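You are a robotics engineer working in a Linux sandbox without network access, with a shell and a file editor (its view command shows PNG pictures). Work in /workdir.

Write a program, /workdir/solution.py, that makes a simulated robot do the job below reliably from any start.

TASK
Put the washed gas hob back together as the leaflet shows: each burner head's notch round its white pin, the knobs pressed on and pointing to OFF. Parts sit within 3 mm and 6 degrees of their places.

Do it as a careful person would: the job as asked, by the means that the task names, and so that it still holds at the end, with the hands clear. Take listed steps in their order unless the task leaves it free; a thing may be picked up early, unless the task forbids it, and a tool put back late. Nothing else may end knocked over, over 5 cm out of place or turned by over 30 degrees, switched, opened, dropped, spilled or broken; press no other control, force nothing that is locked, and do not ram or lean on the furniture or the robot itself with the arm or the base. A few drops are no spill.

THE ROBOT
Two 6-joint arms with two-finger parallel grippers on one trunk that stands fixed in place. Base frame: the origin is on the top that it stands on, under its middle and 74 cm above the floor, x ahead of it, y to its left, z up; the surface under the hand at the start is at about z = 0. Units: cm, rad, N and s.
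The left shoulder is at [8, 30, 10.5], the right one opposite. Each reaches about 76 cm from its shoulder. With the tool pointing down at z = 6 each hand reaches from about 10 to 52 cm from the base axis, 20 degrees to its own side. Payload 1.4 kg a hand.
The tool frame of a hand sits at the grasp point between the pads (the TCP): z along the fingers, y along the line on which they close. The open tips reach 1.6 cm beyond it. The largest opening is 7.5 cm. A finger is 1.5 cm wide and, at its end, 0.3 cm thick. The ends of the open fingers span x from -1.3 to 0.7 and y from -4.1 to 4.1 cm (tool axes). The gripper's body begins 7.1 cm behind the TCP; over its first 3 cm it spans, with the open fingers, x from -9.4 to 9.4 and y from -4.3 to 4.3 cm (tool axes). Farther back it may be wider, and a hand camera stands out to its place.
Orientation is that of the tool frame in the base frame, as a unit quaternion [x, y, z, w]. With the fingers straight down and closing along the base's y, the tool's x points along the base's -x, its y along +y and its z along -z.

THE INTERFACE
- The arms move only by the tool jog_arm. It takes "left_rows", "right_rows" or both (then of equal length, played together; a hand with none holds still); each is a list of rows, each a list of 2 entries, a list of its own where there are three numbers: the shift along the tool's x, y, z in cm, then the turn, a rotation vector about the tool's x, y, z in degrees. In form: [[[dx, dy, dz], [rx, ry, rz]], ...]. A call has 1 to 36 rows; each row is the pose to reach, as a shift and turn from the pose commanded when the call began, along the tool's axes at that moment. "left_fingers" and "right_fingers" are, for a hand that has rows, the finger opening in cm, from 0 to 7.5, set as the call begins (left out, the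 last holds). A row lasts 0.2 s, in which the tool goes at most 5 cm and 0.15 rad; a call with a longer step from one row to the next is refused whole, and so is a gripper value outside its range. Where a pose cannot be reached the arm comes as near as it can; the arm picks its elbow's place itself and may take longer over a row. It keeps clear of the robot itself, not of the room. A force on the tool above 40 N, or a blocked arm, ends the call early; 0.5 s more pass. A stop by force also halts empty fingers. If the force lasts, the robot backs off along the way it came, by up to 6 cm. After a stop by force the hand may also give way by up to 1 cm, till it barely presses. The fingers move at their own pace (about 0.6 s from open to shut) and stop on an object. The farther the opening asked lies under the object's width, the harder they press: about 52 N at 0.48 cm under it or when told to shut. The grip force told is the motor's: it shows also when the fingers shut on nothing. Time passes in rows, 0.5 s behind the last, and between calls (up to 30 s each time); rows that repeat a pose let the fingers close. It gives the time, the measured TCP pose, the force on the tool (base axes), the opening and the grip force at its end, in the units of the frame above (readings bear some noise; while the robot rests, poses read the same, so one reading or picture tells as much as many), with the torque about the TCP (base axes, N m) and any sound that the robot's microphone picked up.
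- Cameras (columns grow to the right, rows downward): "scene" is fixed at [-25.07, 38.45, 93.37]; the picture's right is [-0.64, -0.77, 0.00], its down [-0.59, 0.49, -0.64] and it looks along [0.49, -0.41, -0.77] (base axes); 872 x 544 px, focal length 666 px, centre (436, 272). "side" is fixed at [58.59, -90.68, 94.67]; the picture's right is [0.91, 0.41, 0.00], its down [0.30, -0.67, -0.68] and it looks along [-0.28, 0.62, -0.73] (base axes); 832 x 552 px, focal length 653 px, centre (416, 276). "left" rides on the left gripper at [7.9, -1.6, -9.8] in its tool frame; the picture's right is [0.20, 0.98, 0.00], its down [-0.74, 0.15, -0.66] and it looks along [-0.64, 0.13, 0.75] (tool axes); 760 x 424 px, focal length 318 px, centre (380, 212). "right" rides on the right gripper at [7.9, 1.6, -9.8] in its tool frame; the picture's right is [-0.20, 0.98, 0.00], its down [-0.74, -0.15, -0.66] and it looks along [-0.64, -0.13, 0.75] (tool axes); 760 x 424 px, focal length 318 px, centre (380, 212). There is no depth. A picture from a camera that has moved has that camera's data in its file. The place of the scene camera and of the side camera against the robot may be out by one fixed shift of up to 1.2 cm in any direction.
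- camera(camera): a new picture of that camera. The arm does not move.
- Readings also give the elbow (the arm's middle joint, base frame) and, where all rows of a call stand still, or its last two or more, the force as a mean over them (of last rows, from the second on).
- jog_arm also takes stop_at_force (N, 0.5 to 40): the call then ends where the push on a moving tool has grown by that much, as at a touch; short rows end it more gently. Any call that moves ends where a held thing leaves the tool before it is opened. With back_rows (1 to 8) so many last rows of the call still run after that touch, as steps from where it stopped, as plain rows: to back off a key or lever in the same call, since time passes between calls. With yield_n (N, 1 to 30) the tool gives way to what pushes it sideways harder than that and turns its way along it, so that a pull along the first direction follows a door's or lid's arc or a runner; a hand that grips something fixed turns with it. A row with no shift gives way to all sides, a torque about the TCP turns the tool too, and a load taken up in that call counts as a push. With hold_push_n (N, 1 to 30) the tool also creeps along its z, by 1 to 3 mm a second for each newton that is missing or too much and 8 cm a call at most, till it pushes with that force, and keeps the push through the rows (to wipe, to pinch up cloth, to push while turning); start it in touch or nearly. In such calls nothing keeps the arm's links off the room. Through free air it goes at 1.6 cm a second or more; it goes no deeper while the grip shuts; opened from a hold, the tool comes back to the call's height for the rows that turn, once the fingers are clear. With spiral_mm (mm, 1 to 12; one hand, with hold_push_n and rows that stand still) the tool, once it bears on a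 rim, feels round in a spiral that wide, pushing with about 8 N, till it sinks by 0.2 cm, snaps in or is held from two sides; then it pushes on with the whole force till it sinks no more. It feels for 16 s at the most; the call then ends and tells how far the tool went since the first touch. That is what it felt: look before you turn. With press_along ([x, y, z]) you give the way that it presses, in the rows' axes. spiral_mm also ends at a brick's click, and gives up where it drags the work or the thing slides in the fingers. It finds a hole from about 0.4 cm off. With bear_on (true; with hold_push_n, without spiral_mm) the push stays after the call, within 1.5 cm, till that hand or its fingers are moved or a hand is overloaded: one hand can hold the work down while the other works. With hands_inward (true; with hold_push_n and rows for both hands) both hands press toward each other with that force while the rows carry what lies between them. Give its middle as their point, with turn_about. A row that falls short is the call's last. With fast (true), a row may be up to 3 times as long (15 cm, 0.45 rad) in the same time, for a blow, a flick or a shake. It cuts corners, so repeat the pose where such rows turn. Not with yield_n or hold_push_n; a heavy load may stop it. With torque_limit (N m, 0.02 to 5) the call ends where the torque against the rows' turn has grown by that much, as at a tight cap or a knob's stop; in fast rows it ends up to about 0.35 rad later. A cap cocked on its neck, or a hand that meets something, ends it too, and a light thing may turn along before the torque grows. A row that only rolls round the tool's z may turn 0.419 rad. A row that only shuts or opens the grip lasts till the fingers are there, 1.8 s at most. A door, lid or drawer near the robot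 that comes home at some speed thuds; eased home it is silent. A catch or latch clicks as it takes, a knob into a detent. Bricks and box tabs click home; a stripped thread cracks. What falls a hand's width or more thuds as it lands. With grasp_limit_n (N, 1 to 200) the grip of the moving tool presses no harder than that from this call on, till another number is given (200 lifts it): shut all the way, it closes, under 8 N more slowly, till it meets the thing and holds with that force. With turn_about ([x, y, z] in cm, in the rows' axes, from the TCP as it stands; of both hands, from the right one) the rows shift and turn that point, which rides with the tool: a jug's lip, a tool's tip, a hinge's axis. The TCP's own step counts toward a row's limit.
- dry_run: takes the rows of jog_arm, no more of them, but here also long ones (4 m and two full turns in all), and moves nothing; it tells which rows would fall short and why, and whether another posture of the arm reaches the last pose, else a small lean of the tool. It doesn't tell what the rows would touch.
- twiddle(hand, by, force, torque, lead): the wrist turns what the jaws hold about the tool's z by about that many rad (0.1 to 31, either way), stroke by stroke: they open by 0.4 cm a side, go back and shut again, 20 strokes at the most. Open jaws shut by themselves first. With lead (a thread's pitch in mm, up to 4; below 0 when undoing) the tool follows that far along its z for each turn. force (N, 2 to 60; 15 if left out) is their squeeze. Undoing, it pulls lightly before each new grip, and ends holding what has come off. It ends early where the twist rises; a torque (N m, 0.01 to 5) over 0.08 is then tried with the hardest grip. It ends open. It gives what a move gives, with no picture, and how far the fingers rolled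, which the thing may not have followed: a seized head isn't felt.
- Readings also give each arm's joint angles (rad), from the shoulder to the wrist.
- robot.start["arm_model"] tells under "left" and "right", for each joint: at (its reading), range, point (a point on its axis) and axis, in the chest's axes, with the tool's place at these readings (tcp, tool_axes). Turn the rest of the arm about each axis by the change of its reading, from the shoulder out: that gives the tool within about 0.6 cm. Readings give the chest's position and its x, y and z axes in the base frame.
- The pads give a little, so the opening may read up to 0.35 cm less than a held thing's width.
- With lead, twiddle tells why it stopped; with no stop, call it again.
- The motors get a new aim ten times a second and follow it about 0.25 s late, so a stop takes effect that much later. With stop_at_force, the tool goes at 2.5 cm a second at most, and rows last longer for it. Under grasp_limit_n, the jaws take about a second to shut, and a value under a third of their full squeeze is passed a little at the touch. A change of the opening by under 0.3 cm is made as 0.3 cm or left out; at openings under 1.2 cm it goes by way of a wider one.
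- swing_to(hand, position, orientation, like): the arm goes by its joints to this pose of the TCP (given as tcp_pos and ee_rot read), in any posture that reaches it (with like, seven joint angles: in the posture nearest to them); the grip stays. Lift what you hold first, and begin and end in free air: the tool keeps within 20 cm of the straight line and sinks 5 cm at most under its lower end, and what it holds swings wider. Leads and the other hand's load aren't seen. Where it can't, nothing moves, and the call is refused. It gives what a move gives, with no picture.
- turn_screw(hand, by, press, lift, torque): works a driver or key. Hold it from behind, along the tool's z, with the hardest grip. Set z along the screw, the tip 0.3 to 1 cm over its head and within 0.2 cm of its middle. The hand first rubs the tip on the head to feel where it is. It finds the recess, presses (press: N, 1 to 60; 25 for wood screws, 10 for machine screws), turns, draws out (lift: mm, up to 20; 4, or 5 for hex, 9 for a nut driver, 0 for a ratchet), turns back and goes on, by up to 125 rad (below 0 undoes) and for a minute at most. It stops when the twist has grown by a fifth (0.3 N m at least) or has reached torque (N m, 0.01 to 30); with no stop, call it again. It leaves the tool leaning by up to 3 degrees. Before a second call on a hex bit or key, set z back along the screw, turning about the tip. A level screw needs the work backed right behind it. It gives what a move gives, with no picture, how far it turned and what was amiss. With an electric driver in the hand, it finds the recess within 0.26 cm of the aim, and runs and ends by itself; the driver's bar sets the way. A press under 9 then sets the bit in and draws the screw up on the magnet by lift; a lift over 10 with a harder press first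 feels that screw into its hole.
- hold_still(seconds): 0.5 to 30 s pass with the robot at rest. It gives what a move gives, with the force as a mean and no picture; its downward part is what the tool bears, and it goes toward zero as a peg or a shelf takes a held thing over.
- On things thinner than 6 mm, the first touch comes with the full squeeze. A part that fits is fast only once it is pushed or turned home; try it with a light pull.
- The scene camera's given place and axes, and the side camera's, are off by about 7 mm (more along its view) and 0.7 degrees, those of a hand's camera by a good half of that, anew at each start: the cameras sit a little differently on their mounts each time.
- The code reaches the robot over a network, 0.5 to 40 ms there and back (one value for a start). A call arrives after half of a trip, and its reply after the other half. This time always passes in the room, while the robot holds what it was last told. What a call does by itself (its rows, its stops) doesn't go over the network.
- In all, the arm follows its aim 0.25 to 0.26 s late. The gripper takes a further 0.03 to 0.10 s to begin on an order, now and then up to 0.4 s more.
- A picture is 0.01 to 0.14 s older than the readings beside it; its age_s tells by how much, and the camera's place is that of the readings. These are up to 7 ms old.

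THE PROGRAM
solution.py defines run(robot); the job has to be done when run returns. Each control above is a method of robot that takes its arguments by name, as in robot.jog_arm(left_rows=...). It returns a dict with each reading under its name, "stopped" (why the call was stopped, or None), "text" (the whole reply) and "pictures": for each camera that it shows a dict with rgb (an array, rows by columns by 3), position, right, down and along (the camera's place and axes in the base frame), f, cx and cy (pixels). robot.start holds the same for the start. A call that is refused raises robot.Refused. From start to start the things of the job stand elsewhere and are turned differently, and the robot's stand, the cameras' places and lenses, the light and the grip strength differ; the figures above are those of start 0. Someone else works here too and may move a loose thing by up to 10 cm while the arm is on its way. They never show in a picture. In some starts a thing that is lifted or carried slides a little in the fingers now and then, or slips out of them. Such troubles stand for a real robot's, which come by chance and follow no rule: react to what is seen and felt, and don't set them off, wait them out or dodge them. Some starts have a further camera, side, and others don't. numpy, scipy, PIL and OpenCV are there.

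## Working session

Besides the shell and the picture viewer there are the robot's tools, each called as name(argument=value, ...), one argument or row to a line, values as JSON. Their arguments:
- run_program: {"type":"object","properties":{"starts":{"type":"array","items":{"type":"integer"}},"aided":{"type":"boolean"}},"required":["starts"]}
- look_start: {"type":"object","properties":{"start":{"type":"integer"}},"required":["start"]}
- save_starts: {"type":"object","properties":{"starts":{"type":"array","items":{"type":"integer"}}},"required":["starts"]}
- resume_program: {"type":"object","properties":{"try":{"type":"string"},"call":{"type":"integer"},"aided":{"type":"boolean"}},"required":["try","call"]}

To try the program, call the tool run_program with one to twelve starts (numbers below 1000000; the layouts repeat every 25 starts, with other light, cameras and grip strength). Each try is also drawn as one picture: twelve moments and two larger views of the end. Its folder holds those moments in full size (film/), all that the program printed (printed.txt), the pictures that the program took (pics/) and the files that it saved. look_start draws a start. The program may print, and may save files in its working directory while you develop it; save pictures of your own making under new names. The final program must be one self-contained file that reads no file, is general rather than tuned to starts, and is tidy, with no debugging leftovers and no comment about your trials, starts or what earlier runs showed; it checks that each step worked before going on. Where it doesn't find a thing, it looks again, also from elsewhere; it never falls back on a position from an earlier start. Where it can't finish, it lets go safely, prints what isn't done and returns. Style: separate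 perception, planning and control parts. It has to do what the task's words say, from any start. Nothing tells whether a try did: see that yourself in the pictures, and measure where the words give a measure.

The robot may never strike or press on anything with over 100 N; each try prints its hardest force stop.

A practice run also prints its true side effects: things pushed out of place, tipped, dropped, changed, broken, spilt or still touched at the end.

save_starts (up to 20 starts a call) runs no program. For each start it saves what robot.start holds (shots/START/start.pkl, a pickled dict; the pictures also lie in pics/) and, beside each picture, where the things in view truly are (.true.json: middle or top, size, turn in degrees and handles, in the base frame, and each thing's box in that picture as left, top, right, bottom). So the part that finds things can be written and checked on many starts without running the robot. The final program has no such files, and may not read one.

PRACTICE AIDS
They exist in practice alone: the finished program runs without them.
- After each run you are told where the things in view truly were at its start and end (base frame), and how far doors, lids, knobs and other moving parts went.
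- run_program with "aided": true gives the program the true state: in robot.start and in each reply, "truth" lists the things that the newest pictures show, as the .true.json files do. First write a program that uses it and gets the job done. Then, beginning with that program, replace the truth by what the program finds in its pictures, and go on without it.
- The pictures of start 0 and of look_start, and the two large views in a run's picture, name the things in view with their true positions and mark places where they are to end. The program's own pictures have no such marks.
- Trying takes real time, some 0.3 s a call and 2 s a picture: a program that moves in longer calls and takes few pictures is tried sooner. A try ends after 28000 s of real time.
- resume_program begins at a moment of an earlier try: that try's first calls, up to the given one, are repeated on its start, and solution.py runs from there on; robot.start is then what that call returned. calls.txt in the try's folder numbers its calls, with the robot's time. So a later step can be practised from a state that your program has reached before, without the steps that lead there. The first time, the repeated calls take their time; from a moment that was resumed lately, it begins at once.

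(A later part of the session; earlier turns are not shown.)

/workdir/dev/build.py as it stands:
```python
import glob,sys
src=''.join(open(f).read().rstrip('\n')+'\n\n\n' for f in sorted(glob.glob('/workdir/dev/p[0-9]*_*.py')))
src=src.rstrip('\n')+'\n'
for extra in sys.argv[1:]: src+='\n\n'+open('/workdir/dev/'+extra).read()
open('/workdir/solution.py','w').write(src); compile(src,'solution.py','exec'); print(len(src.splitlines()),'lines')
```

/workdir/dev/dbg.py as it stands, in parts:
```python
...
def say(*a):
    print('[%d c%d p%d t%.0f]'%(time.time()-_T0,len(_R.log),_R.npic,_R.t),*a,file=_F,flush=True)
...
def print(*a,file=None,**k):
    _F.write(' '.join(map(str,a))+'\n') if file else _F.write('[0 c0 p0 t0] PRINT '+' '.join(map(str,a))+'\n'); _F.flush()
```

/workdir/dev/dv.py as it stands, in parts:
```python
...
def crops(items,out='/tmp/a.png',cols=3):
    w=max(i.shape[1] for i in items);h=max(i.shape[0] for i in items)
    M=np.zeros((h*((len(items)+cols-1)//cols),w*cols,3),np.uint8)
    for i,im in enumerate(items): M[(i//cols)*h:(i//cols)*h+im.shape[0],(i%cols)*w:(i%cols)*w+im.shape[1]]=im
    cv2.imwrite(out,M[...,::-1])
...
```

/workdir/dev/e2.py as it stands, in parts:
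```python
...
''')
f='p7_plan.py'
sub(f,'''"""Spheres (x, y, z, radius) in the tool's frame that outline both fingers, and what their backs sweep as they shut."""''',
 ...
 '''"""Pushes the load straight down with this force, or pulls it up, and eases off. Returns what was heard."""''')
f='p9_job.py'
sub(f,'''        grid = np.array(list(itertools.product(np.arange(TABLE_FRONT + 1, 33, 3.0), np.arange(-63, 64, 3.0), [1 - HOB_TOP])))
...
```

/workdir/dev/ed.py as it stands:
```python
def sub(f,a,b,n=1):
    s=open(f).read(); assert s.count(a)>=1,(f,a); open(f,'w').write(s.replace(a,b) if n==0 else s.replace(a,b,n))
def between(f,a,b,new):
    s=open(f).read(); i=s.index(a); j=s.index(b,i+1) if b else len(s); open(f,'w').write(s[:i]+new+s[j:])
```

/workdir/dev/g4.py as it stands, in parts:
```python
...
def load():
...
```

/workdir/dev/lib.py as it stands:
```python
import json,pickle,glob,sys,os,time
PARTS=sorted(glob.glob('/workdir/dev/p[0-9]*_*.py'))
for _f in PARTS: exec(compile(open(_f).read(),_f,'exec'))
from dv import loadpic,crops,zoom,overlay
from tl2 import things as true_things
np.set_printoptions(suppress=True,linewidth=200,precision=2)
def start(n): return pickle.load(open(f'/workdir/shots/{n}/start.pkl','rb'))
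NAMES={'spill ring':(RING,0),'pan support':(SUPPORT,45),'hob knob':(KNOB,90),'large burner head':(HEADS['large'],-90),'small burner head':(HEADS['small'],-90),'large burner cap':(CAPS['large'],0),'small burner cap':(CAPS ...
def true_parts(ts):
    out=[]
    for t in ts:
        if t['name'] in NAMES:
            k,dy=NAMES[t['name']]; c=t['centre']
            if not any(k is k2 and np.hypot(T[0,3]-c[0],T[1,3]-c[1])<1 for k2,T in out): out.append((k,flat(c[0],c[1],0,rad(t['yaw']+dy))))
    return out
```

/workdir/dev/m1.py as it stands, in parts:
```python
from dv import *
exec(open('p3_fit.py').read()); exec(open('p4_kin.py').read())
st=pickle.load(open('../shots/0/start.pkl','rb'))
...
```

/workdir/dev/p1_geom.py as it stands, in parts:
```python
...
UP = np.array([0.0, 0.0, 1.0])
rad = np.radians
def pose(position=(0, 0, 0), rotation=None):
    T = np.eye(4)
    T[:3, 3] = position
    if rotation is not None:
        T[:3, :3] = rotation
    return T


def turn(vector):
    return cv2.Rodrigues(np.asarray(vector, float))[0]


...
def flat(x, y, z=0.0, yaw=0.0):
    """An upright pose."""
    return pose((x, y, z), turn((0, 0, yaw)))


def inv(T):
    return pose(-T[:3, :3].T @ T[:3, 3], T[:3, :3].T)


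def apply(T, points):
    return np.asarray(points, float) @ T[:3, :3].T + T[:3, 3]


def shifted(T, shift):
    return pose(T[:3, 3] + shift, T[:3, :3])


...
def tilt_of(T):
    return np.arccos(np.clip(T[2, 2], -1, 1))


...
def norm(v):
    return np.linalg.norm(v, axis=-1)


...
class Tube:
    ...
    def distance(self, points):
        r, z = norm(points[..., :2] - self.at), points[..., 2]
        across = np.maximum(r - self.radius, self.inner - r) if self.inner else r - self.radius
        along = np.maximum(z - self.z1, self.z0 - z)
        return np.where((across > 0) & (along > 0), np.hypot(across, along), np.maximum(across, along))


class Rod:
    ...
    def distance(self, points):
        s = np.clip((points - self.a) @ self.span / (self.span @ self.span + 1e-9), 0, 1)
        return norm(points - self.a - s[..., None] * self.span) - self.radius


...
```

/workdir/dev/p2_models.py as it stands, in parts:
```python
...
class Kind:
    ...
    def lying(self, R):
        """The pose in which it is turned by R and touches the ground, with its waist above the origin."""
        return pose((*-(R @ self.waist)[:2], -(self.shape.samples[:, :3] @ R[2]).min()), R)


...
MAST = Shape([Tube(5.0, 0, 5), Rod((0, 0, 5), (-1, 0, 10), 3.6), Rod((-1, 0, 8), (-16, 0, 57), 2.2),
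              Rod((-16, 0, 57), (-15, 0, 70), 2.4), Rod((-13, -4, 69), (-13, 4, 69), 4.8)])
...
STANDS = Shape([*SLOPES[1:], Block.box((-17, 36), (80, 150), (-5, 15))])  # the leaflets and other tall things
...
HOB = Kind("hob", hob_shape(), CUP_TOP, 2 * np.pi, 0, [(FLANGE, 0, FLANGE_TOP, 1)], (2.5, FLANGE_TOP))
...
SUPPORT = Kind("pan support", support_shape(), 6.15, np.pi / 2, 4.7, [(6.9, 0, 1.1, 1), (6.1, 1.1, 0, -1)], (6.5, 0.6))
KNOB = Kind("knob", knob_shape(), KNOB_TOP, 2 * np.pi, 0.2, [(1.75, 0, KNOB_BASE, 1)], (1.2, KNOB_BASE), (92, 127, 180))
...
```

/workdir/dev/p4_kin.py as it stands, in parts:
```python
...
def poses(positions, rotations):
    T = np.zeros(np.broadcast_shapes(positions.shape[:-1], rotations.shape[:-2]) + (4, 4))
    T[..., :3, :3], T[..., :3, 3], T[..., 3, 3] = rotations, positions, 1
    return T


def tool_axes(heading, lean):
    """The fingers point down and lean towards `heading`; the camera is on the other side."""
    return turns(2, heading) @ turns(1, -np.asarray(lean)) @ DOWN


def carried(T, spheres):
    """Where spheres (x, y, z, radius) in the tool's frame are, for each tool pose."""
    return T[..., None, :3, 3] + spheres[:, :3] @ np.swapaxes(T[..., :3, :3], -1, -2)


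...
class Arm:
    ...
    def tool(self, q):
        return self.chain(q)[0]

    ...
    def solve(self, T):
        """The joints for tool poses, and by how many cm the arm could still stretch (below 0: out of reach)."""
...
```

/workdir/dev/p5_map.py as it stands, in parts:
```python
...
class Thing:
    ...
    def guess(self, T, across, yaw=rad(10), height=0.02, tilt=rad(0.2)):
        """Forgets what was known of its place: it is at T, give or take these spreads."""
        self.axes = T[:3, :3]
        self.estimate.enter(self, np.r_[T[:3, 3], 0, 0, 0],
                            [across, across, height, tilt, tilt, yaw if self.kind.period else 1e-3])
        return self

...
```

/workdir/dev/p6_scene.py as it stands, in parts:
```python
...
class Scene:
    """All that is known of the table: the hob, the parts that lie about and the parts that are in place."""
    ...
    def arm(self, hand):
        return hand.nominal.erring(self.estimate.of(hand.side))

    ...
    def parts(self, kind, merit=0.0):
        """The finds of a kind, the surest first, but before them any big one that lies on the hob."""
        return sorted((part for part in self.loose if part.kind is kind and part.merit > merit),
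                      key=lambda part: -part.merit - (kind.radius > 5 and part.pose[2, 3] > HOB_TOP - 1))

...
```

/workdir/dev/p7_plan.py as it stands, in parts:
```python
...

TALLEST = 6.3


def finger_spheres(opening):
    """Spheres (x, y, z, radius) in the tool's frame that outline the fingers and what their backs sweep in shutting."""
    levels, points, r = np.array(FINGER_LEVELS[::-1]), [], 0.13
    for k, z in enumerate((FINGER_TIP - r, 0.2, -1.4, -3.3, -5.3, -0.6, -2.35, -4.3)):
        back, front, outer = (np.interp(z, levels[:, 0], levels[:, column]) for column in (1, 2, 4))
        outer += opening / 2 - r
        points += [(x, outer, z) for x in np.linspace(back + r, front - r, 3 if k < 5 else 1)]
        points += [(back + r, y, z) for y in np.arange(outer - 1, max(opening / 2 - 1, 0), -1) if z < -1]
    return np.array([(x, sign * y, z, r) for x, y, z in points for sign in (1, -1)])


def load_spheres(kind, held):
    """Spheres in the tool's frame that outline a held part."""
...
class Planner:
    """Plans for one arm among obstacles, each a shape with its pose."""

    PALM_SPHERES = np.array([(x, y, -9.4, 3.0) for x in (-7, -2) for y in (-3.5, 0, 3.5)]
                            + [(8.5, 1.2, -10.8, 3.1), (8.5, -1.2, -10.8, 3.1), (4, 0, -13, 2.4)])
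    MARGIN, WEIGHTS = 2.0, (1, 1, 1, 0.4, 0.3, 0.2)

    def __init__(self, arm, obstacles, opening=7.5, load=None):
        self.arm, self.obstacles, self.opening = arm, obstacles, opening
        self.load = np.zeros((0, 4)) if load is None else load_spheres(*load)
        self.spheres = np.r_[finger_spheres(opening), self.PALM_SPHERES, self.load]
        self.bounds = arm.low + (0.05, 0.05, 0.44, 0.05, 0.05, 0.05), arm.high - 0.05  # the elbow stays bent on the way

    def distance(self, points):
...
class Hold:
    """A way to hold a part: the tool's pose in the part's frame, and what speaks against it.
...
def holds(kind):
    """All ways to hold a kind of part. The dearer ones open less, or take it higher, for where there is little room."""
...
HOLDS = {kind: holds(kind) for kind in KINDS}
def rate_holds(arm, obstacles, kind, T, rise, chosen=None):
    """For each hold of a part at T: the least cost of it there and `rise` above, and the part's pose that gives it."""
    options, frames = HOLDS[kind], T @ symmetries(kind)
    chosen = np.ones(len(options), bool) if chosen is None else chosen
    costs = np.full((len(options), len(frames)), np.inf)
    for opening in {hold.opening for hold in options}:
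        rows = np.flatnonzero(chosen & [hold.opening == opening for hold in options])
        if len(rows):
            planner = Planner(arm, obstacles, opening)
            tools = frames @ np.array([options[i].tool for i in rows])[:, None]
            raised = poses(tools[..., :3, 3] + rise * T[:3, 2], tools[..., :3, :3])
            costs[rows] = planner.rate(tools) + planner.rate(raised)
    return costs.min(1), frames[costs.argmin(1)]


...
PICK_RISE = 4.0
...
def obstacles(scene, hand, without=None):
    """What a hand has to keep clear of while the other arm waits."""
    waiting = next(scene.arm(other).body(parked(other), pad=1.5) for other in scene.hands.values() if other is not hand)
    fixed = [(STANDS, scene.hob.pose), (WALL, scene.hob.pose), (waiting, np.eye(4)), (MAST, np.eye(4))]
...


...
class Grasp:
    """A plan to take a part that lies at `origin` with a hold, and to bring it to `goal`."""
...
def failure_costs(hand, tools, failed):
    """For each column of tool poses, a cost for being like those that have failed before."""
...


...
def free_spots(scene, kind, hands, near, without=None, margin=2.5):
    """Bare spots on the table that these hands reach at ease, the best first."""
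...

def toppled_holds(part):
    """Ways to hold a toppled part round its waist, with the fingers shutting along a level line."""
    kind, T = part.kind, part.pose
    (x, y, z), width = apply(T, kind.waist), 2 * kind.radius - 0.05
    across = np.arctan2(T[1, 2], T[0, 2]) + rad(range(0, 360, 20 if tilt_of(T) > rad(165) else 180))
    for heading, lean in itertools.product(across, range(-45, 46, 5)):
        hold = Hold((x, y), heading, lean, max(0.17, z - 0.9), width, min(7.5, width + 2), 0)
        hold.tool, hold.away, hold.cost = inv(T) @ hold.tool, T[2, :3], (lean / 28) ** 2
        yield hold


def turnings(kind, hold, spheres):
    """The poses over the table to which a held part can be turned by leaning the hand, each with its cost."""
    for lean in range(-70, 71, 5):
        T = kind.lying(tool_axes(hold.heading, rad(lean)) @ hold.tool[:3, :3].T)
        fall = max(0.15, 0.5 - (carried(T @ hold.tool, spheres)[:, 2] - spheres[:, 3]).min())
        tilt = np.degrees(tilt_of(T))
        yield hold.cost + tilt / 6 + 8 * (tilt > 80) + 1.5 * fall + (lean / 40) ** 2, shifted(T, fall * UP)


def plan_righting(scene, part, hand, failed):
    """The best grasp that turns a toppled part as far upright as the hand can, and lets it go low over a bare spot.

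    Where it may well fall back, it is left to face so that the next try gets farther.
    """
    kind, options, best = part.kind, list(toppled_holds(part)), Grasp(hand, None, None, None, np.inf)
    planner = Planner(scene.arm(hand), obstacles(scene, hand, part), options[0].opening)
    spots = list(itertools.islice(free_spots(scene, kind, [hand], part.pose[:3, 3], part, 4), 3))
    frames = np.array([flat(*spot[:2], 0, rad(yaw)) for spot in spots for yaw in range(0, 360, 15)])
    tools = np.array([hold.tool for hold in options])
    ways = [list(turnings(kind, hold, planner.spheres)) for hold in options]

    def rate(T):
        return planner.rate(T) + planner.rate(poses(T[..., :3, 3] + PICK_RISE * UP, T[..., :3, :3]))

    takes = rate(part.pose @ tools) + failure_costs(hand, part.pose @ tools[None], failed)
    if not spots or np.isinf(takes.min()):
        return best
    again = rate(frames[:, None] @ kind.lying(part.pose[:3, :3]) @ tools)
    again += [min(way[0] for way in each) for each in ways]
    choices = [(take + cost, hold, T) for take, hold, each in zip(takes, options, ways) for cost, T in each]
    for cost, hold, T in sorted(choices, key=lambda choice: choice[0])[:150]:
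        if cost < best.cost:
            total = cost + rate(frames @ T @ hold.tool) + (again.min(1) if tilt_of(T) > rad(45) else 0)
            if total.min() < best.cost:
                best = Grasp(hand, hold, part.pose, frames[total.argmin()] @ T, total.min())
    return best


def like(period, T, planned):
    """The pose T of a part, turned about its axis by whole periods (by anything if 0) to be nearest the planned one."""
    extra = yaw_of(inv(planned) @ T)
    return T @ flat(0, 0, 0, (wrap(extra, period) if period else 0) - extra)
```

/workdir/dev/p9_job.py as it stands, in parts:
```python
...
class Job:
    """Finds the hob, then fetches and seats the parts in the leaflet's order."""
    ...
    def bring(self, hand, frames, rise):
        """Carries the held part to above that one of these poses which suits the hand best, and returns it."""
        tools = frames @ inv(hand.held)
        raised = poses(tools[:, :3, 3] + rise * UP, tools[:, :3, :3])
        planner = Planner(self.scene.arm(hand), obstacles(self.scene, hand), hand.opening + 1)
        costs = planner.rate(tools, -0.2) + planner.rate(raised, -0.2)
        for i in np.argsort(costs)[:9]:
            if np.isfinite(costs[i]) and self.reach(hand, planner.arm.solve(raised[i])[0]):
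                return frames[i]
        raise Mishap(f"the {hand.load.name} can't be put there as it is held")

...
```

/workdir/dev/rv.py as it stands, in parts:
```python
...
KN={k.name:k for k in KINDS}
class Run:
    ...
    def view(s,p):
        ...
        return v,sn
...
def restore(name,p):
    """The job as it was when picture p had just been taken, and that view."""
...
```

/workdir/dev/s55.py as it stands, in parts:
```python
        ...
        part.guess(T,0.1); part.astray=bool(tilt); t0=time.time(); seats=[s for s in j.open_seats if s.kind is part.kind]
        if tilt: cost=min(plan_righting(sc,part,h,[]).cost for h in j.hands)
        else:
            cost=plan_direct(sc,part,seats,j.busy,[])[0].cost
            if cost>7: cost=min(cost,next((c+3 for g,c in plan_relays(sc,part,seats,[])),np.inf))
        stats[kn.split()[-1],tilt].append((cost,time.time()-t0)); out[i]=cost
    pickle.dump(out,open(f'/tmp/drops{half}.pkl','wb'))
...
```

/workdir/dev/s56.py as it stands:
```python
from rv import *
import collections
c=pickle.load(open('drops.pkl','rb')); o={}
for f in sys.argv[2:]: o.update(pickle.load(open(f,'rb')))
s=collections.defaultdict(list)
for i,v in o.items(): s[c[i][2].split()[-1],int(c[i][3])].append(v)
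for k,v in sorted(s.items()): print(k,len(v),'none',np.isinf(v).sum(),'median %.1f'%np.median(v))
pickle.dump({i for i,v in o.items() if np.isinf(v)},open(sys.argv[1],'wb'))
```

```bash
cd /workdir/dev; cat > e3.py <<'EOF'
from ed import *
f='p7_plan.py'
between(f,'def toppled_holds(part):','def turnings(','''def toppled_holds(part, cramped=False):
    """Ways to hold a toppled part round its waist, with the fingers shutting along a level line.

    They shut across the way that it is tilted. Where it lies `cramped`, they may shut any way and open less.
    """
    kind, T = part.kind, part.pose
    waist, facing = apply(T, kind.waist), np.arctan2(T[1, 2], T[0, 2])
    outline = apply(T, kind.shape.samples[:, :3]) - waist
    for heading in facing + rad(range(0, 360, 15 if cramped else 20 if tilt_of(T) > rad(165) else 180)):
        line = turn((0, 0, heading))[:, 1]
        ends, askew = np.quantile(outline @ line, (0, 1)), abs(T[:3, 2] @ line)
        width, tip = ends[1] - ends[0] - 0.05, max(0.17, waist[2] - 0.9 - 1.5 * askew * abs(T[2, 2]))
        for gap, lean in itertools.product((2, 0.9) if cramped else (2,), range(-45, 46, 5)):
            hold = Hold((waist + ends.mean() * line)[:2], heading, lean, tip, width, min(7.5, round(width + gap, 1)), 0)
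            hold.tool, hold.away = inv(T) @ hold.tool, T[2, :3]
            hold.cost = (lean / 28) ** 2 + 2 * (gap < 1) + 12 * askew * np.sqrt(1.01 - askew ** 2)
            yield hold


def rate_takes(arm, obstacles, options, frames):
    """What it costs to take a part that lies at each of these poses, or to leave it there, with each of these holds."""
    tools, costs = frames[:, None] @ np.array([hold.tool for hold in options]), np.empty((len(frames), len(options)))
    for opening in {hold.opening for hold in options}:
        planner, columns = Planner(arm, obstacles, opening), np.array([hold.opening == opening for hold in options])
        costs[:, columns] = planner.rate(tools[:, columns]) + planner.rate(raised(tools[:, columns], PICK_RISE))
    return costs


''')
between(f,'def turnings(','def like(','''def turnings(kind, hold):
    """The poses over the table to which a held part can be turned by leaning the hand, each with its cost."""
    spheres = Planner.hand_spheres(hold.opening)
    for lean in range(-70, 71, 5):
        T = kind.lying(tool_axes(hold.heading, rad(lean)) @ hold.tool[:3, :3].T)
        fall = max(0.15, 0.5 - (carried(T @ hold.tool, spheres)[:, 2] - spheres[:, 3]).min())
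        tilt = np.degrees(tilt_of(T))
        yield hold.cost + tilt / 6 + 8 * (tilt > 80) + 1.5 * fall + (lean / 40) ** 2, shifted(T, fall * UP)


def plan_righting(scene, part, hand, failed, cramped):
    """The best grasp that turns a toppled part as far upright as the hand can, and lets it go low over a bare spot.

    Where it may well fall back, it is left to face so that the next try gets farther.
    """
    kind, options, best = part.kind, list(toppled_holds(part, cramped)), Grasp(hand, None, None, None, np.inf)
    rate = functools.partial(rate_takes, scene.arm(hand), obstacles(scene, hand, part))
    takes = rate(options, part.pose[None])[0]
    takes += failure_costs(hand, part.pose @ np.array([[hold.tool for hold in options]]), failed)
    spots = list(itertools.islice(free_spots(scene, kind, [hand], part.pose[:3, 3], part, 4), 3))
    if not spots or np.isinf(takes.min()):
        return best
    frames = np.array([flat(*spot[:2], 0, rad(yaw)) for spot in spots for yaw in range(0, 360, 15)])
    proper = list(toppled_holds(part))
    again = rate(proper, frames @ kind.lying(part.pose[:3, :3]))
    again += [min(cost for cost, _ in turnings(kind, hold)) for hold in proper]
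    choices = [(take + cost, hold, T) for take, hold in zip(takes, options) if np.isfinite(take)
               for cost, T in turnings(kind, hold)]
    for cost, hold, T in sorted(choices, key=lambda choice: choice[0])[:150]:
        if cost < best.cost:
            total = cost + rate([hold], frames @ T)[:, 0] + (again.min(1) if tilt_of(T) > rad(45) else 0)
            if total.min() < best.cost:
                best = Grasp(hand, hold, part.pose, frames[total.argmin()] @ T, total.min())
    return best


''')
sub(f,'''        self.spheres = np.r_[finger_spheres(opening), self.PALM_SPHERES, self.load]''','''        self.spheres = np.r_[hand_spheres(opening), self.load]''')
sub(f,'Planner.hand_spheres','hand_spheres')
sub(f,'''    PALM_SPHERES = np.array([(x, y, -9.4, 3.0) for x in (-7, -2) for y in (-3.5, 0, 3.5)]
                            + [(8.5, 1.2, -10.8, 3.1), (8.5, -1.2, -10.8, 3.1), (4, 0, -13, 2.4)])
''','')
sub(f,'''TALLEST = 6.3
''','''TALLEST = 6.3
PALM_SPHERES = [*((x, y, -9.4, 3.0) for x in (-7, -2) for y in (-3.5, 0, 3.5)),
                (8.5, 1.2, -10.8, 3.1), (8.5, -1.2, -10.8, 3.1), (4, 0, -13, 2.4)]
''')
sub(f,'''def finger_spheres(opening):
    """Spheres (x, y, z, radius) in the tool's frame that outline the fingers and what their backs sweep in shutting."""''',
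'''def hand_spheres(opening):
    """Spheres (x, y, z, radius) in the tool's frame that outline the hand and what the fingers' backs sweep."""''')
sub(f,'''for sign in (1, -1)])


def load_spheres''','''for sign in (1, -1)] + PALM_SPHERES)


def load_spheres''')
sub('p4_kin.py','''def tool_axes(''','''def raised(T, height):
    return poses(T[..., :3, 3] + height * UP, T[..., :3, :3])


def tool_axes(''')
sub(f,'''            raised = poses(tools[..., :3, 3] + rise * T[:3, 2], tools[..., :3, :3])
            costs[rows] = planner.rate(tools) + planner.rate(raised)''','''            above = poses(tools[..., :3, 3] + rise * T[:3, 2], tools[..., :3, :3])
            costs[rows] = planner.rate(tools) + planner.rate(above)''')
f='p9_job.py'
sub(f,'''        raised = poses(tools[:, :3, 3] + rise * UP, tools[:, :3, :3])
''','''        above = raised(tools, rise)
''')
sub(f,'planner.rate(raised, -0.2)','planner.rate(above, -0.2)')
sub(f,'solve(raised[i])','solve(above[i])')
sub('s55.py',"if tilt: cost=min(plan_righting(sc,part,h,[]).cost for h in j.hands)","""if tilt:
            for cr in (0,1):
                g=min((plan_righting(sc,part,h,[],cr) for h in j.hands),key=lambda g:g.cost); cost=g.cost
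                if np.isfinite(cost): break
            if cr and os.environ.get('V'): print(i,kn,tilt,'%.1f'%cost,g.hold and 'hold %.1f w %.1f op %.1f askew %.2f final %.0f'%(g.hold.cost,g.hold.width,g.hold.opening,abs(g.hold.tool[2,1]),np.degrees(tilt_of(g.goal))))""")
EOF
python3 e3.py; grep -n 'finger_spheres\|raised' p*_*.py | head -20
(V=1 ONLY=none1.pkl HALF=0 timeout 570 ./py s55.py test > /tmp/h0.txt 2>&1 & V=1 ONLY=none1.pkl HALF=1 timeout 570 ./py s55.py test > /tmp/h1.txt 2>&1; wait; cat /tmp/h0.txt;  ./py s56.py none2.pkl /tmp/drops0.pkl /tmp/drops1.pkl)
```

```text
p4_kin.py:26:def raised(T, height):
p7_plan.py:100:        """The shortest free way that is straight or leads through raised postures."""
p7_plan.py:452:        costs[:, columns] = planner.rate(tools[:, columns]) + planner.rate(raised(tools[:, columns], PICK_RISE))
p9_job.py:272:        above = raised(tools, rise)
13 small burner head 180 46.8 hold 4.6 w 4.4 op 5.3 askew 0.00 final 75
40 knob 180 inf None
41 knob 180 56.1 hold 1.1 w 3.5 op 5.5 askew 0.00 final 105
48 large burner head 90 30.7 hold 5.7 w 5.7 op 7.5 askew 0.50 final 73
49 large burner head 90 inf None
76 knob 92 22.7 hold 3.3 w 3.6 op 5.6 askew 0.26 final 44
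85 knob 127 25.1 hold 2.9 w 3.7 op 5.7 askew 0.21 final 44
99 small burner head 37 15.7 hold 8.3 w 4.5 op 6.5 askew 0.58 final 37
120 knob 127 inf None
121 knob 127 inf None
193 large burner cap 90 15.1 hold 6.0 w 5.3 op 7.3 askew 0.50 final 36
207 knob 92 inf None
208 knob 92 31.2 hold 5.8 w 4.0 op 6.0 askew 0.87 final 80
209 knob 92 inf None
228 small burner head 90 28.6 hold 6.9 w 4.2 op 6.2 askew 0.71 final 60
265 large burner head 37 13.0 hold 5.8 w 5.5 op 7.5 askew 0.58 final 36
336 knob 127 21.7 hold 7.0 w 4.1 op 6.1 askew 0.40 final 42
341 knob 92 inf None
385 knob 127 35.4 hold 2.0 w 3.5 op 4.4 askew 0.00 final 77
387 knob 92 25.9 hold 2.5 w 3.5 op 4.4 askew 0.00 final 42
396 large burner head 37 13.5 hold 2.0 w 5.7 op 7.5 askew 0.16 final 9
424 knob 92 16.4 hold 7.3 w 4.0 op 6.0 askew 0.50 final 32
425 knob 180 inf None
459 small burner cap 90 19.5 hold 8.6 w 3.7 op 5.7 askew 0.71 final 45
494 large burner cap 90 35.1 hold 4.6 w 5.7 op 7.5 askew 0.26 final 76
496 large burner cap 90 35.7 hold 4.3 w 1.3 op 2.2 askew 1.00 final 90
554 knob 127 inf None
581 large burner cap 90 21.4 hold 5.4 w 5.3 op 7.3 askew 0.50 final 45
614 small burner head 90 33.5 hold 8.2 w 4.2 op 5.1 askew 0.71 final 66
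615 small burner head 37 21.7 hold 5.8 w 4.5 op 6.5 askew 0.60 final 37
616 small burner head 90 inf None
628 small burner cap 90 16.1 hold 6.0 w 4.3 op 6.3 askew 0.50 final 36
687 knob 92 inf None
701 small burner head 37 14.9 hold 4.4 w 4.7 op 6.7 askew 0.16 final 37
723 knob 127 42.9 hold 6.8 w 4.1 op 6.1 askew 0.69 final 77
724 knob 127 19.4 hold 4.6 w 3.5 op 4.4 askew 0.00 final 37
773 knob 92 19.0 hold 6.4 w 3.8 op 5.8 askew 0.50 final 34
864 large burner head 90 22.8 hold 8.1 w 5.0 op 7.0 askew 0.71 final 45
866 large burner head 90 27.3 hold 3.2 w 3.5 op 5.5 askew 0.97 final 79
879 large burner cap 90 11.1 hold 4.2 w 5.7 op 7.5 askew 0.26 final 21
893 knob 92 19.3 hold 6.0 w 4.2 op 6.2 askew 0.50 final 37
900 knob 127 inf None
938 knob 180 inf None
972 small burner cap 90 11.4 hold 5.6 w 4.6 op 6.6 askew 0.26 final 16
987 knob 92 inf None
989 knob 127 53.4 hold 10.0 w 3.9 op 4.8 askew 0.77 final 105
997 large burner head 37 8.6 hold 3.6 w 5.9 op 7.5 askew 0.30 final 18
999 large burner head 90 16.5 hold 5.4 w 5.5 op 7.5 askew 0.50 final 41
1011 large burner cap 90 14.1 hold 4.0 w 5.7 op 6.6 askew 0.00 final 5
1057 small burner cap 90 16.1 hold 7.3 w 4.3 op 6.3 askew 0.50 final 31
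1073 knob 127 38.4 hold 4.5 w 3.7 op 4.6 askew 0.21 final 78
('cap', 0) 1 none 1 median inf t 0.7
('cap', np.int64(90)) 10 none 0 median 16.1 t 2.2
('head', 0) 2 none 2 median inf t 0.5
('head', np.int64(37)) 6 none 0 median 14.2 t 1.3
('head', np.int64(90)) 8 none 2 median 29.6 t 2.5
('head', np.int64(180)) 1 none 0 median 46.8 t 7.6
('knob', 0) 4 none 4 median inf t 0.7
('knob', np.int64(92)) 11 none 5 median 31.2 t 1.4
('knob', np.int64(127)) 11 none 4 median 42.9 t 2.1
('knob', np.int64(180)) 4 none 3 median inf t 1.8
('cap', 0) 1 none 1 median inf
('cap', 90) 24 none 1 median 21.8
('head', 0) 3 none 3 median inf
('head', 37) 13 none 3 median 13.5
('head', 90) 12 none 2 median 27.0
('head', 180) 2 none 1 median inf
('knob', 0) 5 none 5 median inf
('knob', 92) 19 none 5 median 25.3
('knob', 127) 22 none 8 median 46.1
('knob', 180) 6 none 4 median inf
('support', 0) 1 none 1 median inf
```

```bash
cd /workdir/dev; cat > s57.py <<'EOF'
from rv import *
Scene.is_bare=lambda *a:True
cases=pickle.load(open('drops.pkl','rb'))
for i in sorted(pickle.load(open(sys.argv[1],'rb'))):
    name,p,kn,tilt,T=cases[i]; j,v=restore(name,p); sc=j.scene; part=sc.parts(KN[kn])[0]; part.guess(T,0.1); kind=part.kind
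    pts=apply(T,kind.shape.samples[:,:3]); others=[o for o in sc.loose if o is not part]
    def takes(obs):
        if tilt: opts=list(toppled_holds(part,True)); return min(rate_takes(sc.arm(h),obs(h),opts,T[None]).min() for h in j.hands)
        return min(rate_holds(sc.arm(h),obs(h),kind,T,4)[0].min() for h in j.hands)
    a=takes(lambda h:obstacles(sc,h,part)); b=takes(lambda h:[o for o in obstacles(sc,h,part) if not any(o[0] is q.shape and norm((o[1]-q.pose)[:3,3])<.1 for q in others)]); c=takes(lambda h:[(MAST,np.eye(4))])
    print(i,kn,tilt,T[:2,3],'base %.1f'%min(norm((T[:3,3]-h.nominal.base)[:2]) for h in j.hands),'hob %.1f'%HOB.shape.distance(sc.hob.pose,pts).min(),'part %.1f'%min([o.shape.distance(o.pose,pts).min() for o in others]+[99]),'| take %.1f noparts %.1f nothing %.1f'%(a,b,c))
EOF
./py s57.py none2.pkl
```

```text
40 knob 180 [ 10.82 -37.43] base 8.9 hob 14.3 part 46.1 | take inf noparts inf nothing inf
49 large burner head 90 [  6.02 -17.3 ] base 12.7 hob 17.4 part 5.6 | take inf noparts inf nothing inf
106 large burner cap 90 [  3.44 -42.3 ] base 12.6 hob 20.5 part 9.5 | take inf noparts inf nothing inf
119 knob 0 [ 13.26 -30.7 ] base 7.3 hob 11.4 part 12.3 | take inf noparts inf nothing 8.1
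120 knob 127 [ 13.63 -30.76] base 7.7 hob 11.0 part 13.0 | take inf noparts inf nothing 6.3
121 knob 127 [ 12.74 -34.17] base 7.9 hob 11.9 part 14.6 | take inf noparts inf nothing 6.9
162 knob 180 [  5.93 -41.39] base 11.4 hob 18.4 part 25.7 | take inf noparts inf nothing inf
163 knob 127 [  4.22 -42.39] base 12.5 hob 19.4 part 25.8 | take inf noparts inf nothing inf
204 knob 0 [18.8 27.3] base 13.1 hob 0.1 part 37.4 | take inf noparts inf nothing 0.2
207 knob 92 [19.48 27.01] base 13.8 hob 0.8 part 37.4 | take inf noparts inf nothing 0.2
209 knob 92 [11.07 27.18] base 5.8 hob 7.1 part 41.0 | take inf noparts inf nothing 7.6
340 knob 0 [ 24.04 -33.55] base 18.4 hob 0.1 part 99.0 | take inf noparts inf nothing 0.1
341 knob 92 [ 25.41 -33.97] base 19.8 hob 0.2 part 99.0 | take inf noparts inf nothing 0.1
342 knob 127 [ 23.98 -33.04] base 18.2 hob 0.1 part 99.0 | take inf noparts inf nothing 0.1
421 knob 0 [ 6.58 -1.99] base 28.0 hob 4.7 part 36.7 | take inf noparts inf nothing 5.2
425 knob 180 [ 3.54 -5.87] base 24.3 hob 6.1 part 35.7 | take inf noparts inf nothing inf
467 knob 127 [  9.82 -37.83] base 8.7 hob 13.8 part 11.1 | take inf noparts inf nothing inf
490 small burner head 37 [11.71 24.74] base 7.8 hob 12.8 part 8.8 | take inf noparts inf nothing inf
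554 knob 127 [ 11.27 -36.67] base 8.5 hob 11.6 part 19.0 | take inf noparts inf nothing 6.5
573 small burner head 0 [  3.79 -41.28] base 11.5 hob 19.8 part 8.9 | take inf noparts inf nothing inf
612 small burner head 0 [ 18.46 -35.81] base 13.8 hob 0.1 part 9.0 | take inf noparts inf nothing 0.3
613 small burner head 0 [ 18.39 -30.83] base 12.4 hob 0.2 part 5.2 | take inf noparts inf nothing 0.3
616 small burner head 90 [ 17.38 -28.46] base 11.5 hob 0.1 part 4.5 | take inf noparts inf nothing 0.3
687 knob 92 [ 23.32 -34.5 ] base 17.9 hob 0.1 part 99.0 | take inf noparts inf nothing 0.1
720 knob 0 [ 10.79 -23.8 ] base 7.8 hob 13.2 part 50.3 | take inf noparts inf nothing inf
764 knob 127 [23.76 34.58] base 18.3 hob 0.1 part 75.3 | take inf noparts inf nothing 0.1
803 pan support 0 [50.28 93.21] base 77.2 hob 28.2 part 46.1 | take inf noparts inf nothing inf
870 small burner head 37 [  7.11 -40.61] base 10.7 hob 17.8 part 7.7 | take inf noparts inf nothing inf
881 small burner cap 0 [10.25 22.89] base 8.3 hob 22.9 part 23.4 | take inf noparts inf nothing inf
900 knob 127 [ 13.17 -34.79] base 8.6 hob 12.6 part 99.0 | take inf noparts inf nothing inf
938 knob 180 [ 12.63 -35.81] base 8.8 hob 11.1 part 42.8 | take inf noparts inf nothing 6.5
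987 knob 92 [11.21 37.19] base 8.9 hob 7.0 part 99.0 | take inf noparts inf nothing 5.2
1004 small burner head 37 [ 10.62 -38.37] base 9.6 hob 8.0 part 7.8 | take inf noparts inf nothing 8.6
1005 small burner head 180 [ 18.46 -32.44] base 12.7 hob 1.1 part 11.7 | take inf noparts inf nothing 0.3
```

```bash
cd /workdir/dev; cat > e4.py <<'EOF'
from ed import *
f='p7_plan.py'
between(f,'def toppled_holds(','def rate_takes(','''def toppled_holds(part, every=True):
    """Ways to hold a toppled part round its waist, with the fingers shutting along a level line.

    The best shut across the way that it is tilted. The others, askew to that or less open, are for cramped places.
    """
    kind, T = part.kind, part.pose
    waist, facing = apply(T, kind.waist), np.arctan2(T[1, 2], T[0, 2])
    outline = apply(T, kind.shape.samples[:, :3]) - waist
    for heading in facing + rad(range(0, 360, 20 if tilt_of(T) > rad(165) else 15 if every else 180)):
        line = turn((0, 0, heading))[:, 1]
        ends, askew = np.quantile(outline @ line, (0, 1)), abs(T[:3, 2] @ line)
        width, tip = ends[1] - ends[0] - 0.05, max(0.17, waist[2] - 0.9 - 1.5 * askew * abs(T[2, 2]))
        for gap, lean in itertools.product((2, 0.9) if every else (2,), range(-45, 46, 5)):
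            hold = Hold((waist + ends.mean() * line)[:2], heading, lean, tip, width, min(7.5, round(width + gap, 1)), 0)
            hold.tool, hold.away = inv(T) @ hold.tool, T[2, :3]
            hold.cost = (lean / 28) ** 2 + 2 * (gap < 1) + 15 * askew * np.sqrt(1.01 - askew ** 2)
            yield hold


''')
sub(f,'def plan_righting(scene, part, hand, failed, cramped):','def plan_righting(scene, part, hand, failed):')
sub(f,'list(toppled_holds(part, cramped))','list(toppled_holds(part))')
sub(f,'proper = list(toppled_holds(part))','proper = list(toppled_holds(part, every=False))')
between('s55.py',"if tilt:\n            for cr","        else:\n            cost=plan_direct","""if tilt:
            g=min((plan_righting(sc,part,h,[]) for h in j.hands),key=lambda g:g.cost); cost=g.cost
            if os.environ.get('V'): print(i,kn,tilt,'%.1f'%cost,g.hold and 'hold %.1f w %.1f op %.1f askew %.2f final %.0f'%(g.hold.cost,g.hold.width,g.hold.opening,abs(g.hold.tool[2,1]),np.degrees(tilt_of(g.goal))))
""")
EOF
python3 e4.py
cat > askew.py <<'EOF'
# dev only: the first try at a toppled part may use only a cramped hold
_th=toppled_holds; _A={'n':0,'seen':{},'rng':random.Random(5),'band':None}
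def toppled_holds(part,every=True):
    hs=list(_th(part,every)); b=_A['band']
    if every and b and tilt_of(part.pose)<rad(165):
        top=max(abs(h.tool[2,1]) for h in hs)
        return [h for h in hs if b[0]<abs(h.tool[2,1])/top<b[1]]
    return hs
_su=Job.set_upright
def set_upright(j,part):
    n=_A['seen'][part.kind]=_A['seen'].get(part.kind,0)+1
    _A['band']=[(0.2,0.3),(0.45,0.55),(0.65,0.9),(0.95,1.1)][(len(_A['seen'])+int(j.scene.hob.pose[0,3]*1000))%4] if n==1 else None
    say('BAND',_A['band']); return _su(j,part)
Job.set_upright=set_upright
EOF
python3 build.py dbg.py; ./py lint.py | head -5
```

```text
2781 lines
2782 lines; over 120: 17 over 125: 14 max 212
no docstring: ['ring_shape', 'support_shape', 'knob_shape', 'cap_shape', 'Rec', 'hook', '_take', '__getattr__', 'g', 'g']
```

run_program(
  starts=[100,101],
  aided=true,
)

```text
start 100: the program ran to its end; ended at 1070 s after 632 calls; force stops 0; side effects: none; picture: runs/031_start100/film.png
truly, at the start (base frame, cm): spill ring middle [34.0, 8.6, 0.9], turned -135.0 degrees; large burner head middle [21.4, -14.4, 1.3], turned 97.0 degrees; large burner cap middle [20.4, -22.9, 0.8], turned 177.0 degrees; pan support middle [56.7, 24.8, 3.1], turned 157.0 degrees; spill ring middle [37.2, -48.7, 0.9], turned -81.0 degrees; small burner head middle [18.8, -31.1, 1.3], turned -55.0 degrees; small burner cap middle [19.1, 19.8, 0.8], turned -8.0 degrees; pan support middle [15.1, -63.2, 3.1], turned 94.0 degrees; hob knob middle [48.7, 4.4, 1.5], turned 179.0 degrees; hob knob middle [14.9, -38.9, 1.5], turned 134.0 degrees; new spray plate middle [39.5, 50.5, 0.8], turned -90.0 degrees; hob leaflet middle [63.8, -23.9, 13.3], turned -92.0 degrees; limescaled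 spray plate middle [28.5, 50.5, 0.8], turned -90.0 degrees; clamping knob middle [18.5, 51.5, 0.9], turned -90.0 degrees; spray head leaflet middle [56.4, 65.5, 13.3], turned -90.0 degrees
truly, at the end (base frame, cm): spill ring middle [42.0, -30.5, 5.9], turned 159.0 degrees; large burner head middle [41.9, -11.5, 7.5], turned -90.0 degrees; large burner cap middle [41.9, -11.5, 8.9], turned -134.0 degrees; pan support middle [41.9, -11.6, 8.1], turned 90.0 degrees; spill ring middle [41.9, -11.5, 5.9], turned -44.0 degrees; small burner head middle [41.9, -30.5, 7.5], turned -91.0 degrees; small burner cap middle [42.0, -30.5, 8.9], turned -78.0 degrees; pan support middle [42.0, -30.4, 8.1], turned 91.0 degrees; hob knob middle [55.4, 0.6, 1.5], turned 175.0 degrees; hob knob middle [29.7, -27.0, 6.7], turned -90.0 degrees; clamping knob middle [18.5, 51.5, 0.9], turned -90.0 degrees; limescaled spray plate middle [28.5, 50.5, 0.8], turned -90.0 degrees; new spray plate middle [39.5, 50.5, 0.8], turned -90.0 degrees; spray guard middle [18.5, 79.0, 1.3], turned -90.0 degrees

start 101: the program ran to its end; ended at 679 s after 406 calls; force stops 0; side effects: none; picture: runs/031_start101/film.png
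truly, at the start (base frame, cm): spill ring middle [41.2, 8.0, 0.9], turned -107.0 degrees; large burner head middle [8.7, -15.9, 1.3], turned 83.0 degrees; large burner cap middle [10.7, -55.3, 0.8], turned 161.0 degrees; pan support middle [41.8, 28.3, 3.1], turned -71.0 degrees; spill ring middle [56.6, -51.1, 0.9], turned 100.0 degrees; small burner head middle [17.8, -39.1, 1.3], turned 136.0 degrees; small burner cap middle [26.8, 18.0, 0.8], turned -150.0 degrees; pan support middle [38.0, -68.3, 3.1], turned 13.0 degrees; hob knob middle [17.6, -17.3, 1.5], turned 34.0 degrees; hob knob middle [22.5, -28.2, 1.5], turned 120.0 degrees; new spray plate middle [39.5, 50.5, 0.8], turned -90.0 degrees; limescaled spray plate middle [28.5, 50.5, 0.8], turned -90.0 degrees; bearing ring middle [28.5, -81.0, 0.5], turned -90.0 degrees; clamping knob middle [18.5, 51.5, 0.9], turned -90.0 degrees; bearing ring middle [28.5, -88.5, 0.5], turned -90.0 degrees; thumb nut middle [36.5, -85.0, 0.9], turned -90.0 degrees
truly, at the end (base frame, cm): spill ring middle [42.0, -11.5, 5.9], turned -100.0 degrees; large burner head middle [41.9, -11.5, 7.5], turned -89.0 degrees; large burner cap middle [41.9, -11.6, 8.9], turned -79.0 degrees; pan support middle [42.0, -11.4, 8.1], turned -90.0 degrees; spill ring middle [42.0, -30.5, 5.9], turned 132.0 degrees; small burner head middle [42.1, -30.5, 7.5], turned -89.0 degrees; small burner cap middle [42.1, -30.5, 8.9], turned 139.0 degrees; pan support middle [42.1, -30.5, 8.1], turned 1.0 degrees; hob knob middle [29.7, -27.0, 6.7], turned -90.0 degrees; hob knob middle [29.7, -15.0, 6.7], turned -90.0 degrees; clamping knob middle [18.5, 51.5, 0.9], turned -90.0 degrees; limescaled spray plate middle [28.5, 50.5, 0.8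], turned -90.0 degrees; new spray plate middle [39.5, 50.5, 0.8], turned -90.0 degrees; spray guard middle [18.5, 79.0, 1.3], turned -90.0 degrees
```

```bash
cd /workdir/dev; ./sm 031 | cut -c1-220 | head -30; W=200 ./tr 031_start100 'serve|comb|MISHAP|pick|PRINT|watch|NO PATH' 0 400 | tail -62 | head -50
```

```text
start100 t 1070 ok 9  r20.+ r15.+ r15.+ r5.+ r20.+ r25..+ r25..+ l35.+ l30!! r5.+!!!!!!!!!!!!!!!!!!!!!!!!!
      [c345 p103 t574] MISHAP in pick the knob has moved
      [c347 p105 t574] MISHAP in fetch there is no way to bring the knob to its place
      [c389 p119 t646] MISHAP in fetch there is no way to bring the knob to its place
      [c399 p124 t664] MISHAP in fetch there is no way to bring the knob to its place
      [c409 p129 t682] MISHAP in fetch there is no way to bring the knob to its place
      [c419 p134 t699] MISHAP in fetch there is no way to bring the knob to its place
      [c429 p139 t717] MISHAP in fetch there is no way to bring the knob to its place
      [c439 p144 t734] MISHAP in fetch there is no way to bring the knob to its place
      [c449 p149 t752] MISHAP in fetch there is no way to bring the knob to its place
      [c459 p154 t768] MISHAP in fetch there is no way to bring the knob to its place
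      [c469 p159 t786] MISHAP in fetch there is no way to bring the knob to its place
      [c479 p164 t803] MISHAP in fetch there is no way to bring the knob to its place
      [c489 p169 t821] MISHAP in fetch there is no way to bring the knob to its place
      [c499 p174 t839] MISHAP in fetch there is no way to bring the knob to its place
      [c509 p179 t856] MISHAP in fetch there is no way to bring the knob to its place
      [c519 p184 t874] MISHAP in fetch there is no way to bring the knob to its place
      [c529 p189 t892] MISHAP in fetch there is no way to bring the knob to its place
      [c539 p194 t909] MISHAP in fetch there is no way to bring the knob to its place
      [c549 p199 t926] MISHAP in fetch there is no way to bring the knob to its place
      [c559 p204 t943] MISHAP in fetch there is no way to bring the knob to its place
      [c569 p209 t961] MISHAP in fetch there is no way to bring the knob to its place
      [c579 p214 t978] MISHAP in fetch there is no way to bring the knob to its place
      [c589 p219 t995] MISHAP in fetch there is no way to bring the knob to its place
      [c599 p224 t1012] MISHAP in fetch there is no way to bring the knob to its place
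      [c609 p229 t1029] MISHAP in fetch there is no way to bring the knob to its place
      [c619 p234 t1046] MISHAP in fetch there is no way to bring the knob to its place
      [c629 p239 t1064] MISHAP in fetch there is no way to bring the knob to its place
start101 t 679 ok 10  r35.+ r25.+ r10.+ r15.+ r20.+ r30.+ l30..+ r25.+ r5.+ r25v. r10.+
[1290 c530 p189 t894] === serve the left knob rss 348 cpu 239
[1299 c533 p190 t898] comb scene kkn(57,0)0.69
[1304 c534 p191 t898] comb side kkn(57,0)0.69
[1312 c537 p192 t909]   watch knob sc 0.92 n 67 sur 0.5 dbt 3.03 (56.92 0.70 0.08 | 0.1 -0.0 -95.3) in tool (-0.81 0.49 13.87 | 
[1314 c539 p194 t909] MISHAP in fetch there is no way to bring the knob to its place
[0 c0 p0 t0] PRINT Trying again: there is no way to bring the knob to its place.
[1315 c540 p194 t911] === serve the left knob rss 348 cpu 247
[1325 c543 p195 t915] comb scene kkn(57,0)0.69
[1331 c544 p196 t915] comb side kkn(57,0)0.69
[1337 c547 p197 t926]   watch knob sc 0.94 n 66 sur 0.3 dbt 3.03 (56.91 0.69 0.05 | 0.0 -0.0 -95.4) in tool (-0.89 0.48 13.88 | 
[1339 c549 p199 t926] MISHAP in fetch there is no way to bring the knob to its place
[0 c0 p0 t0] PRINT Trying again: there is no way to bring the knob to its place.
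[1341 c550 p199 t928] === serve the left knob rss 348 cpu 254
[1349 c553 p200 t932] comb scene kkn(57,0)0.69
[1356 c554 p201 t932] comb side kkn(57,0)0.69
[1362 c557 p202 t943]   watch knob sc 0.93 n 66 sur 0.2 dbt 3.03 (56.92 0.70 0.04 | 0.1 -0.0 -95.2) in tool (-0.72 0.52 13.90 | 
[1364 c559 p204 t943] MISHAP in fetch there is no way to bring the knob to its place
[0 c0 p0 t0] PRINT Trying again: there is no way to bring the knob to its place.
[1365 c560 p204 t946] === serve the left knob rss 348 cpu 262
[1375 c563 p205 t950] comb scene kkn(57,0)0.69
[1381 c564 p206 t950] comb side kkn(57,0)0.69
[1387 c567 p207 t961]   watch knob sc 0.93 n 66 sur 0.3 dbt 3.03 (56.92 0.70 0.05 | 0.0 -0.0 -95.3) in tool (-0.98 0.47 13.80 | 
[1389 c569 p209 t961] MISHAP in fetch there is no way to bring the knob to its place
[0 c0 p0 t0] PRINT Trying again: there is no way to bring the knob to its place.
[1391 c570 p209 t963] === serve the left knob rss 349 cpu 270
[1400 c573 p210 t967] comb scene kkn(57,0)0.69
[1406 c574 p211 t967] comb side kkn(57,0)0.69
[1413 c577 p212 t978]   watch knob sc 0.93 n 66 sur 0.6 dbt 3.03 (56.99 0.72 0.10 | 0.1 -0.1 -95.7) in tool (-0.73 0.58 13.94 | 
[1415 c579 p214 t978] MISHAP in fetch there is no way to bring the knob to its place
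[0 c0 p0 t0] PRINT Trying again: there is no way to bring the knob to its place.
[1416 c580 p214 t980] === serve the left knob rss 350 cpu 278
[1425 c583 p215 t984] comb scene kkn(57,0)0.69
[1430 c584 p216 t984] comb side kkn(57,0)0.69
[1435 c587 p217 t995]   watch knob sc 0.93 n 65 sur 0.3 dbt 3.03 (56.91 0.68 0.04 | 0.1 0.0 -95.4) in tool (-0.86 0.56 13.90 | 
[1438 c589 p219 t995] MISHAP in fetch there is no way to bring the knob to its place
[0 c0 p0 t0] PRINT Trying again: there is no way to bring the knob to its place.
[1440 c590 p219 t997] === serve the left knob rss 351 cpu 285
[1449 c593 p220 t1001] comb scene kkn(57,0)0.69
[1455 c594 p221 t1001] comb side kkn(57,0)0.69
[1461 c597 p222 t1012]   watch knob sc 0.94 n 66 sur 0.2 dbt 3.03 (56.93 0.67 0.03 | 0.0 -0.0 -95.6) in tool (-0.97 0.59 13.96 | 
[1463 c599 p224 t1012] MISHAP in fetch there is no way to bring the knob to its place
[0 c0 p0 t0] PRINT Trying again: there is no way to bring the knob to its place.
[1464 c600 p224 t1014] === serve the left knob rss 351 cpu 293
[1473 c603 p225 t1018] comb scene kkn(57,0)0.69
[1478 c604 p226 t1018] comb side kkn(57,0)0.69
[1484 c607 p227 t1029]   watch knob sc 0.93 n 67 sur 0.4 dbt 3.03 (56.94 0.73 0.08 | 0.1 -0.0 -95.0) in tool (-0.81 0.58 13.84 | 
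[1486 c609 p229 t1029] MISHAP in fetch there is no way to bring the knob to its place
[0 c0 p0 t0] PRINT Trying again: there is no way to bring the knob to its place.
[1488 c610 p229 t1032] === serve the left knob rss 351 cpu 300
[1497 c613 p230 t1036] comb scene kkn(57,0)0.69
```

```bash
cd /workdir/dev; cat > s58.py <<'EOF'
from rv import *
j,v=restore('031_start100',194); sc=j.scene; part=sc.parts(KNOB)[0]; print(part.pose[:3,3],sc.hob.pose[:3,3])
for h in j.hands:
    obs=obstacles(sc,h,part); print(h.side,h.nominal.base,sc.arm(h).base)
    for name,o in (('all',obs),('no stands',[x for x in obs if x[0] is not STANDS]),('no hob',[x for x in obs if x[0] is not HOB.shape]),('no support',[x for x in obs if x[0] is not SUPPORT.shape]),('none',obs[-1:])):
        c=rate_holds(sc.arm(h),o,KNOB,part.pose,4)[0]; print(' ',name,np.isfinite(c).sum(),c.min())
    t=part.pose@np.array([x.tool for x in HOLDS[KNOB]]); print(' stretch',sc.arm(h).solve(t)[1].max())
r=Run('031_start100'); crops([r.view(p)[0].rgb.astype(np.uint8) for p in (190,191,192)],cols=2)
EOF
./py s58.py
```

```text
[56.9   0.7   0.03] [ 39.88 -20.91   4.98]
left [ 6. 30.  0.] [ 6.46 30.27 -0.25]
  all 0 inf
  no stands 7 0.9559766480671625
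  no hob 0 inf
  no support 0 inf
  none 10 0.8174538532559523
 stretch 9.937706550408251
right [  6. -30.   0.] [  6.13 -29.37  -0.2 ]
  all 0 inf
  no stands 0 inf
  no hob 0 inf
  no support 0 inf
  none 10 0.9869141527750274
 stretch 9.437631053254286
```

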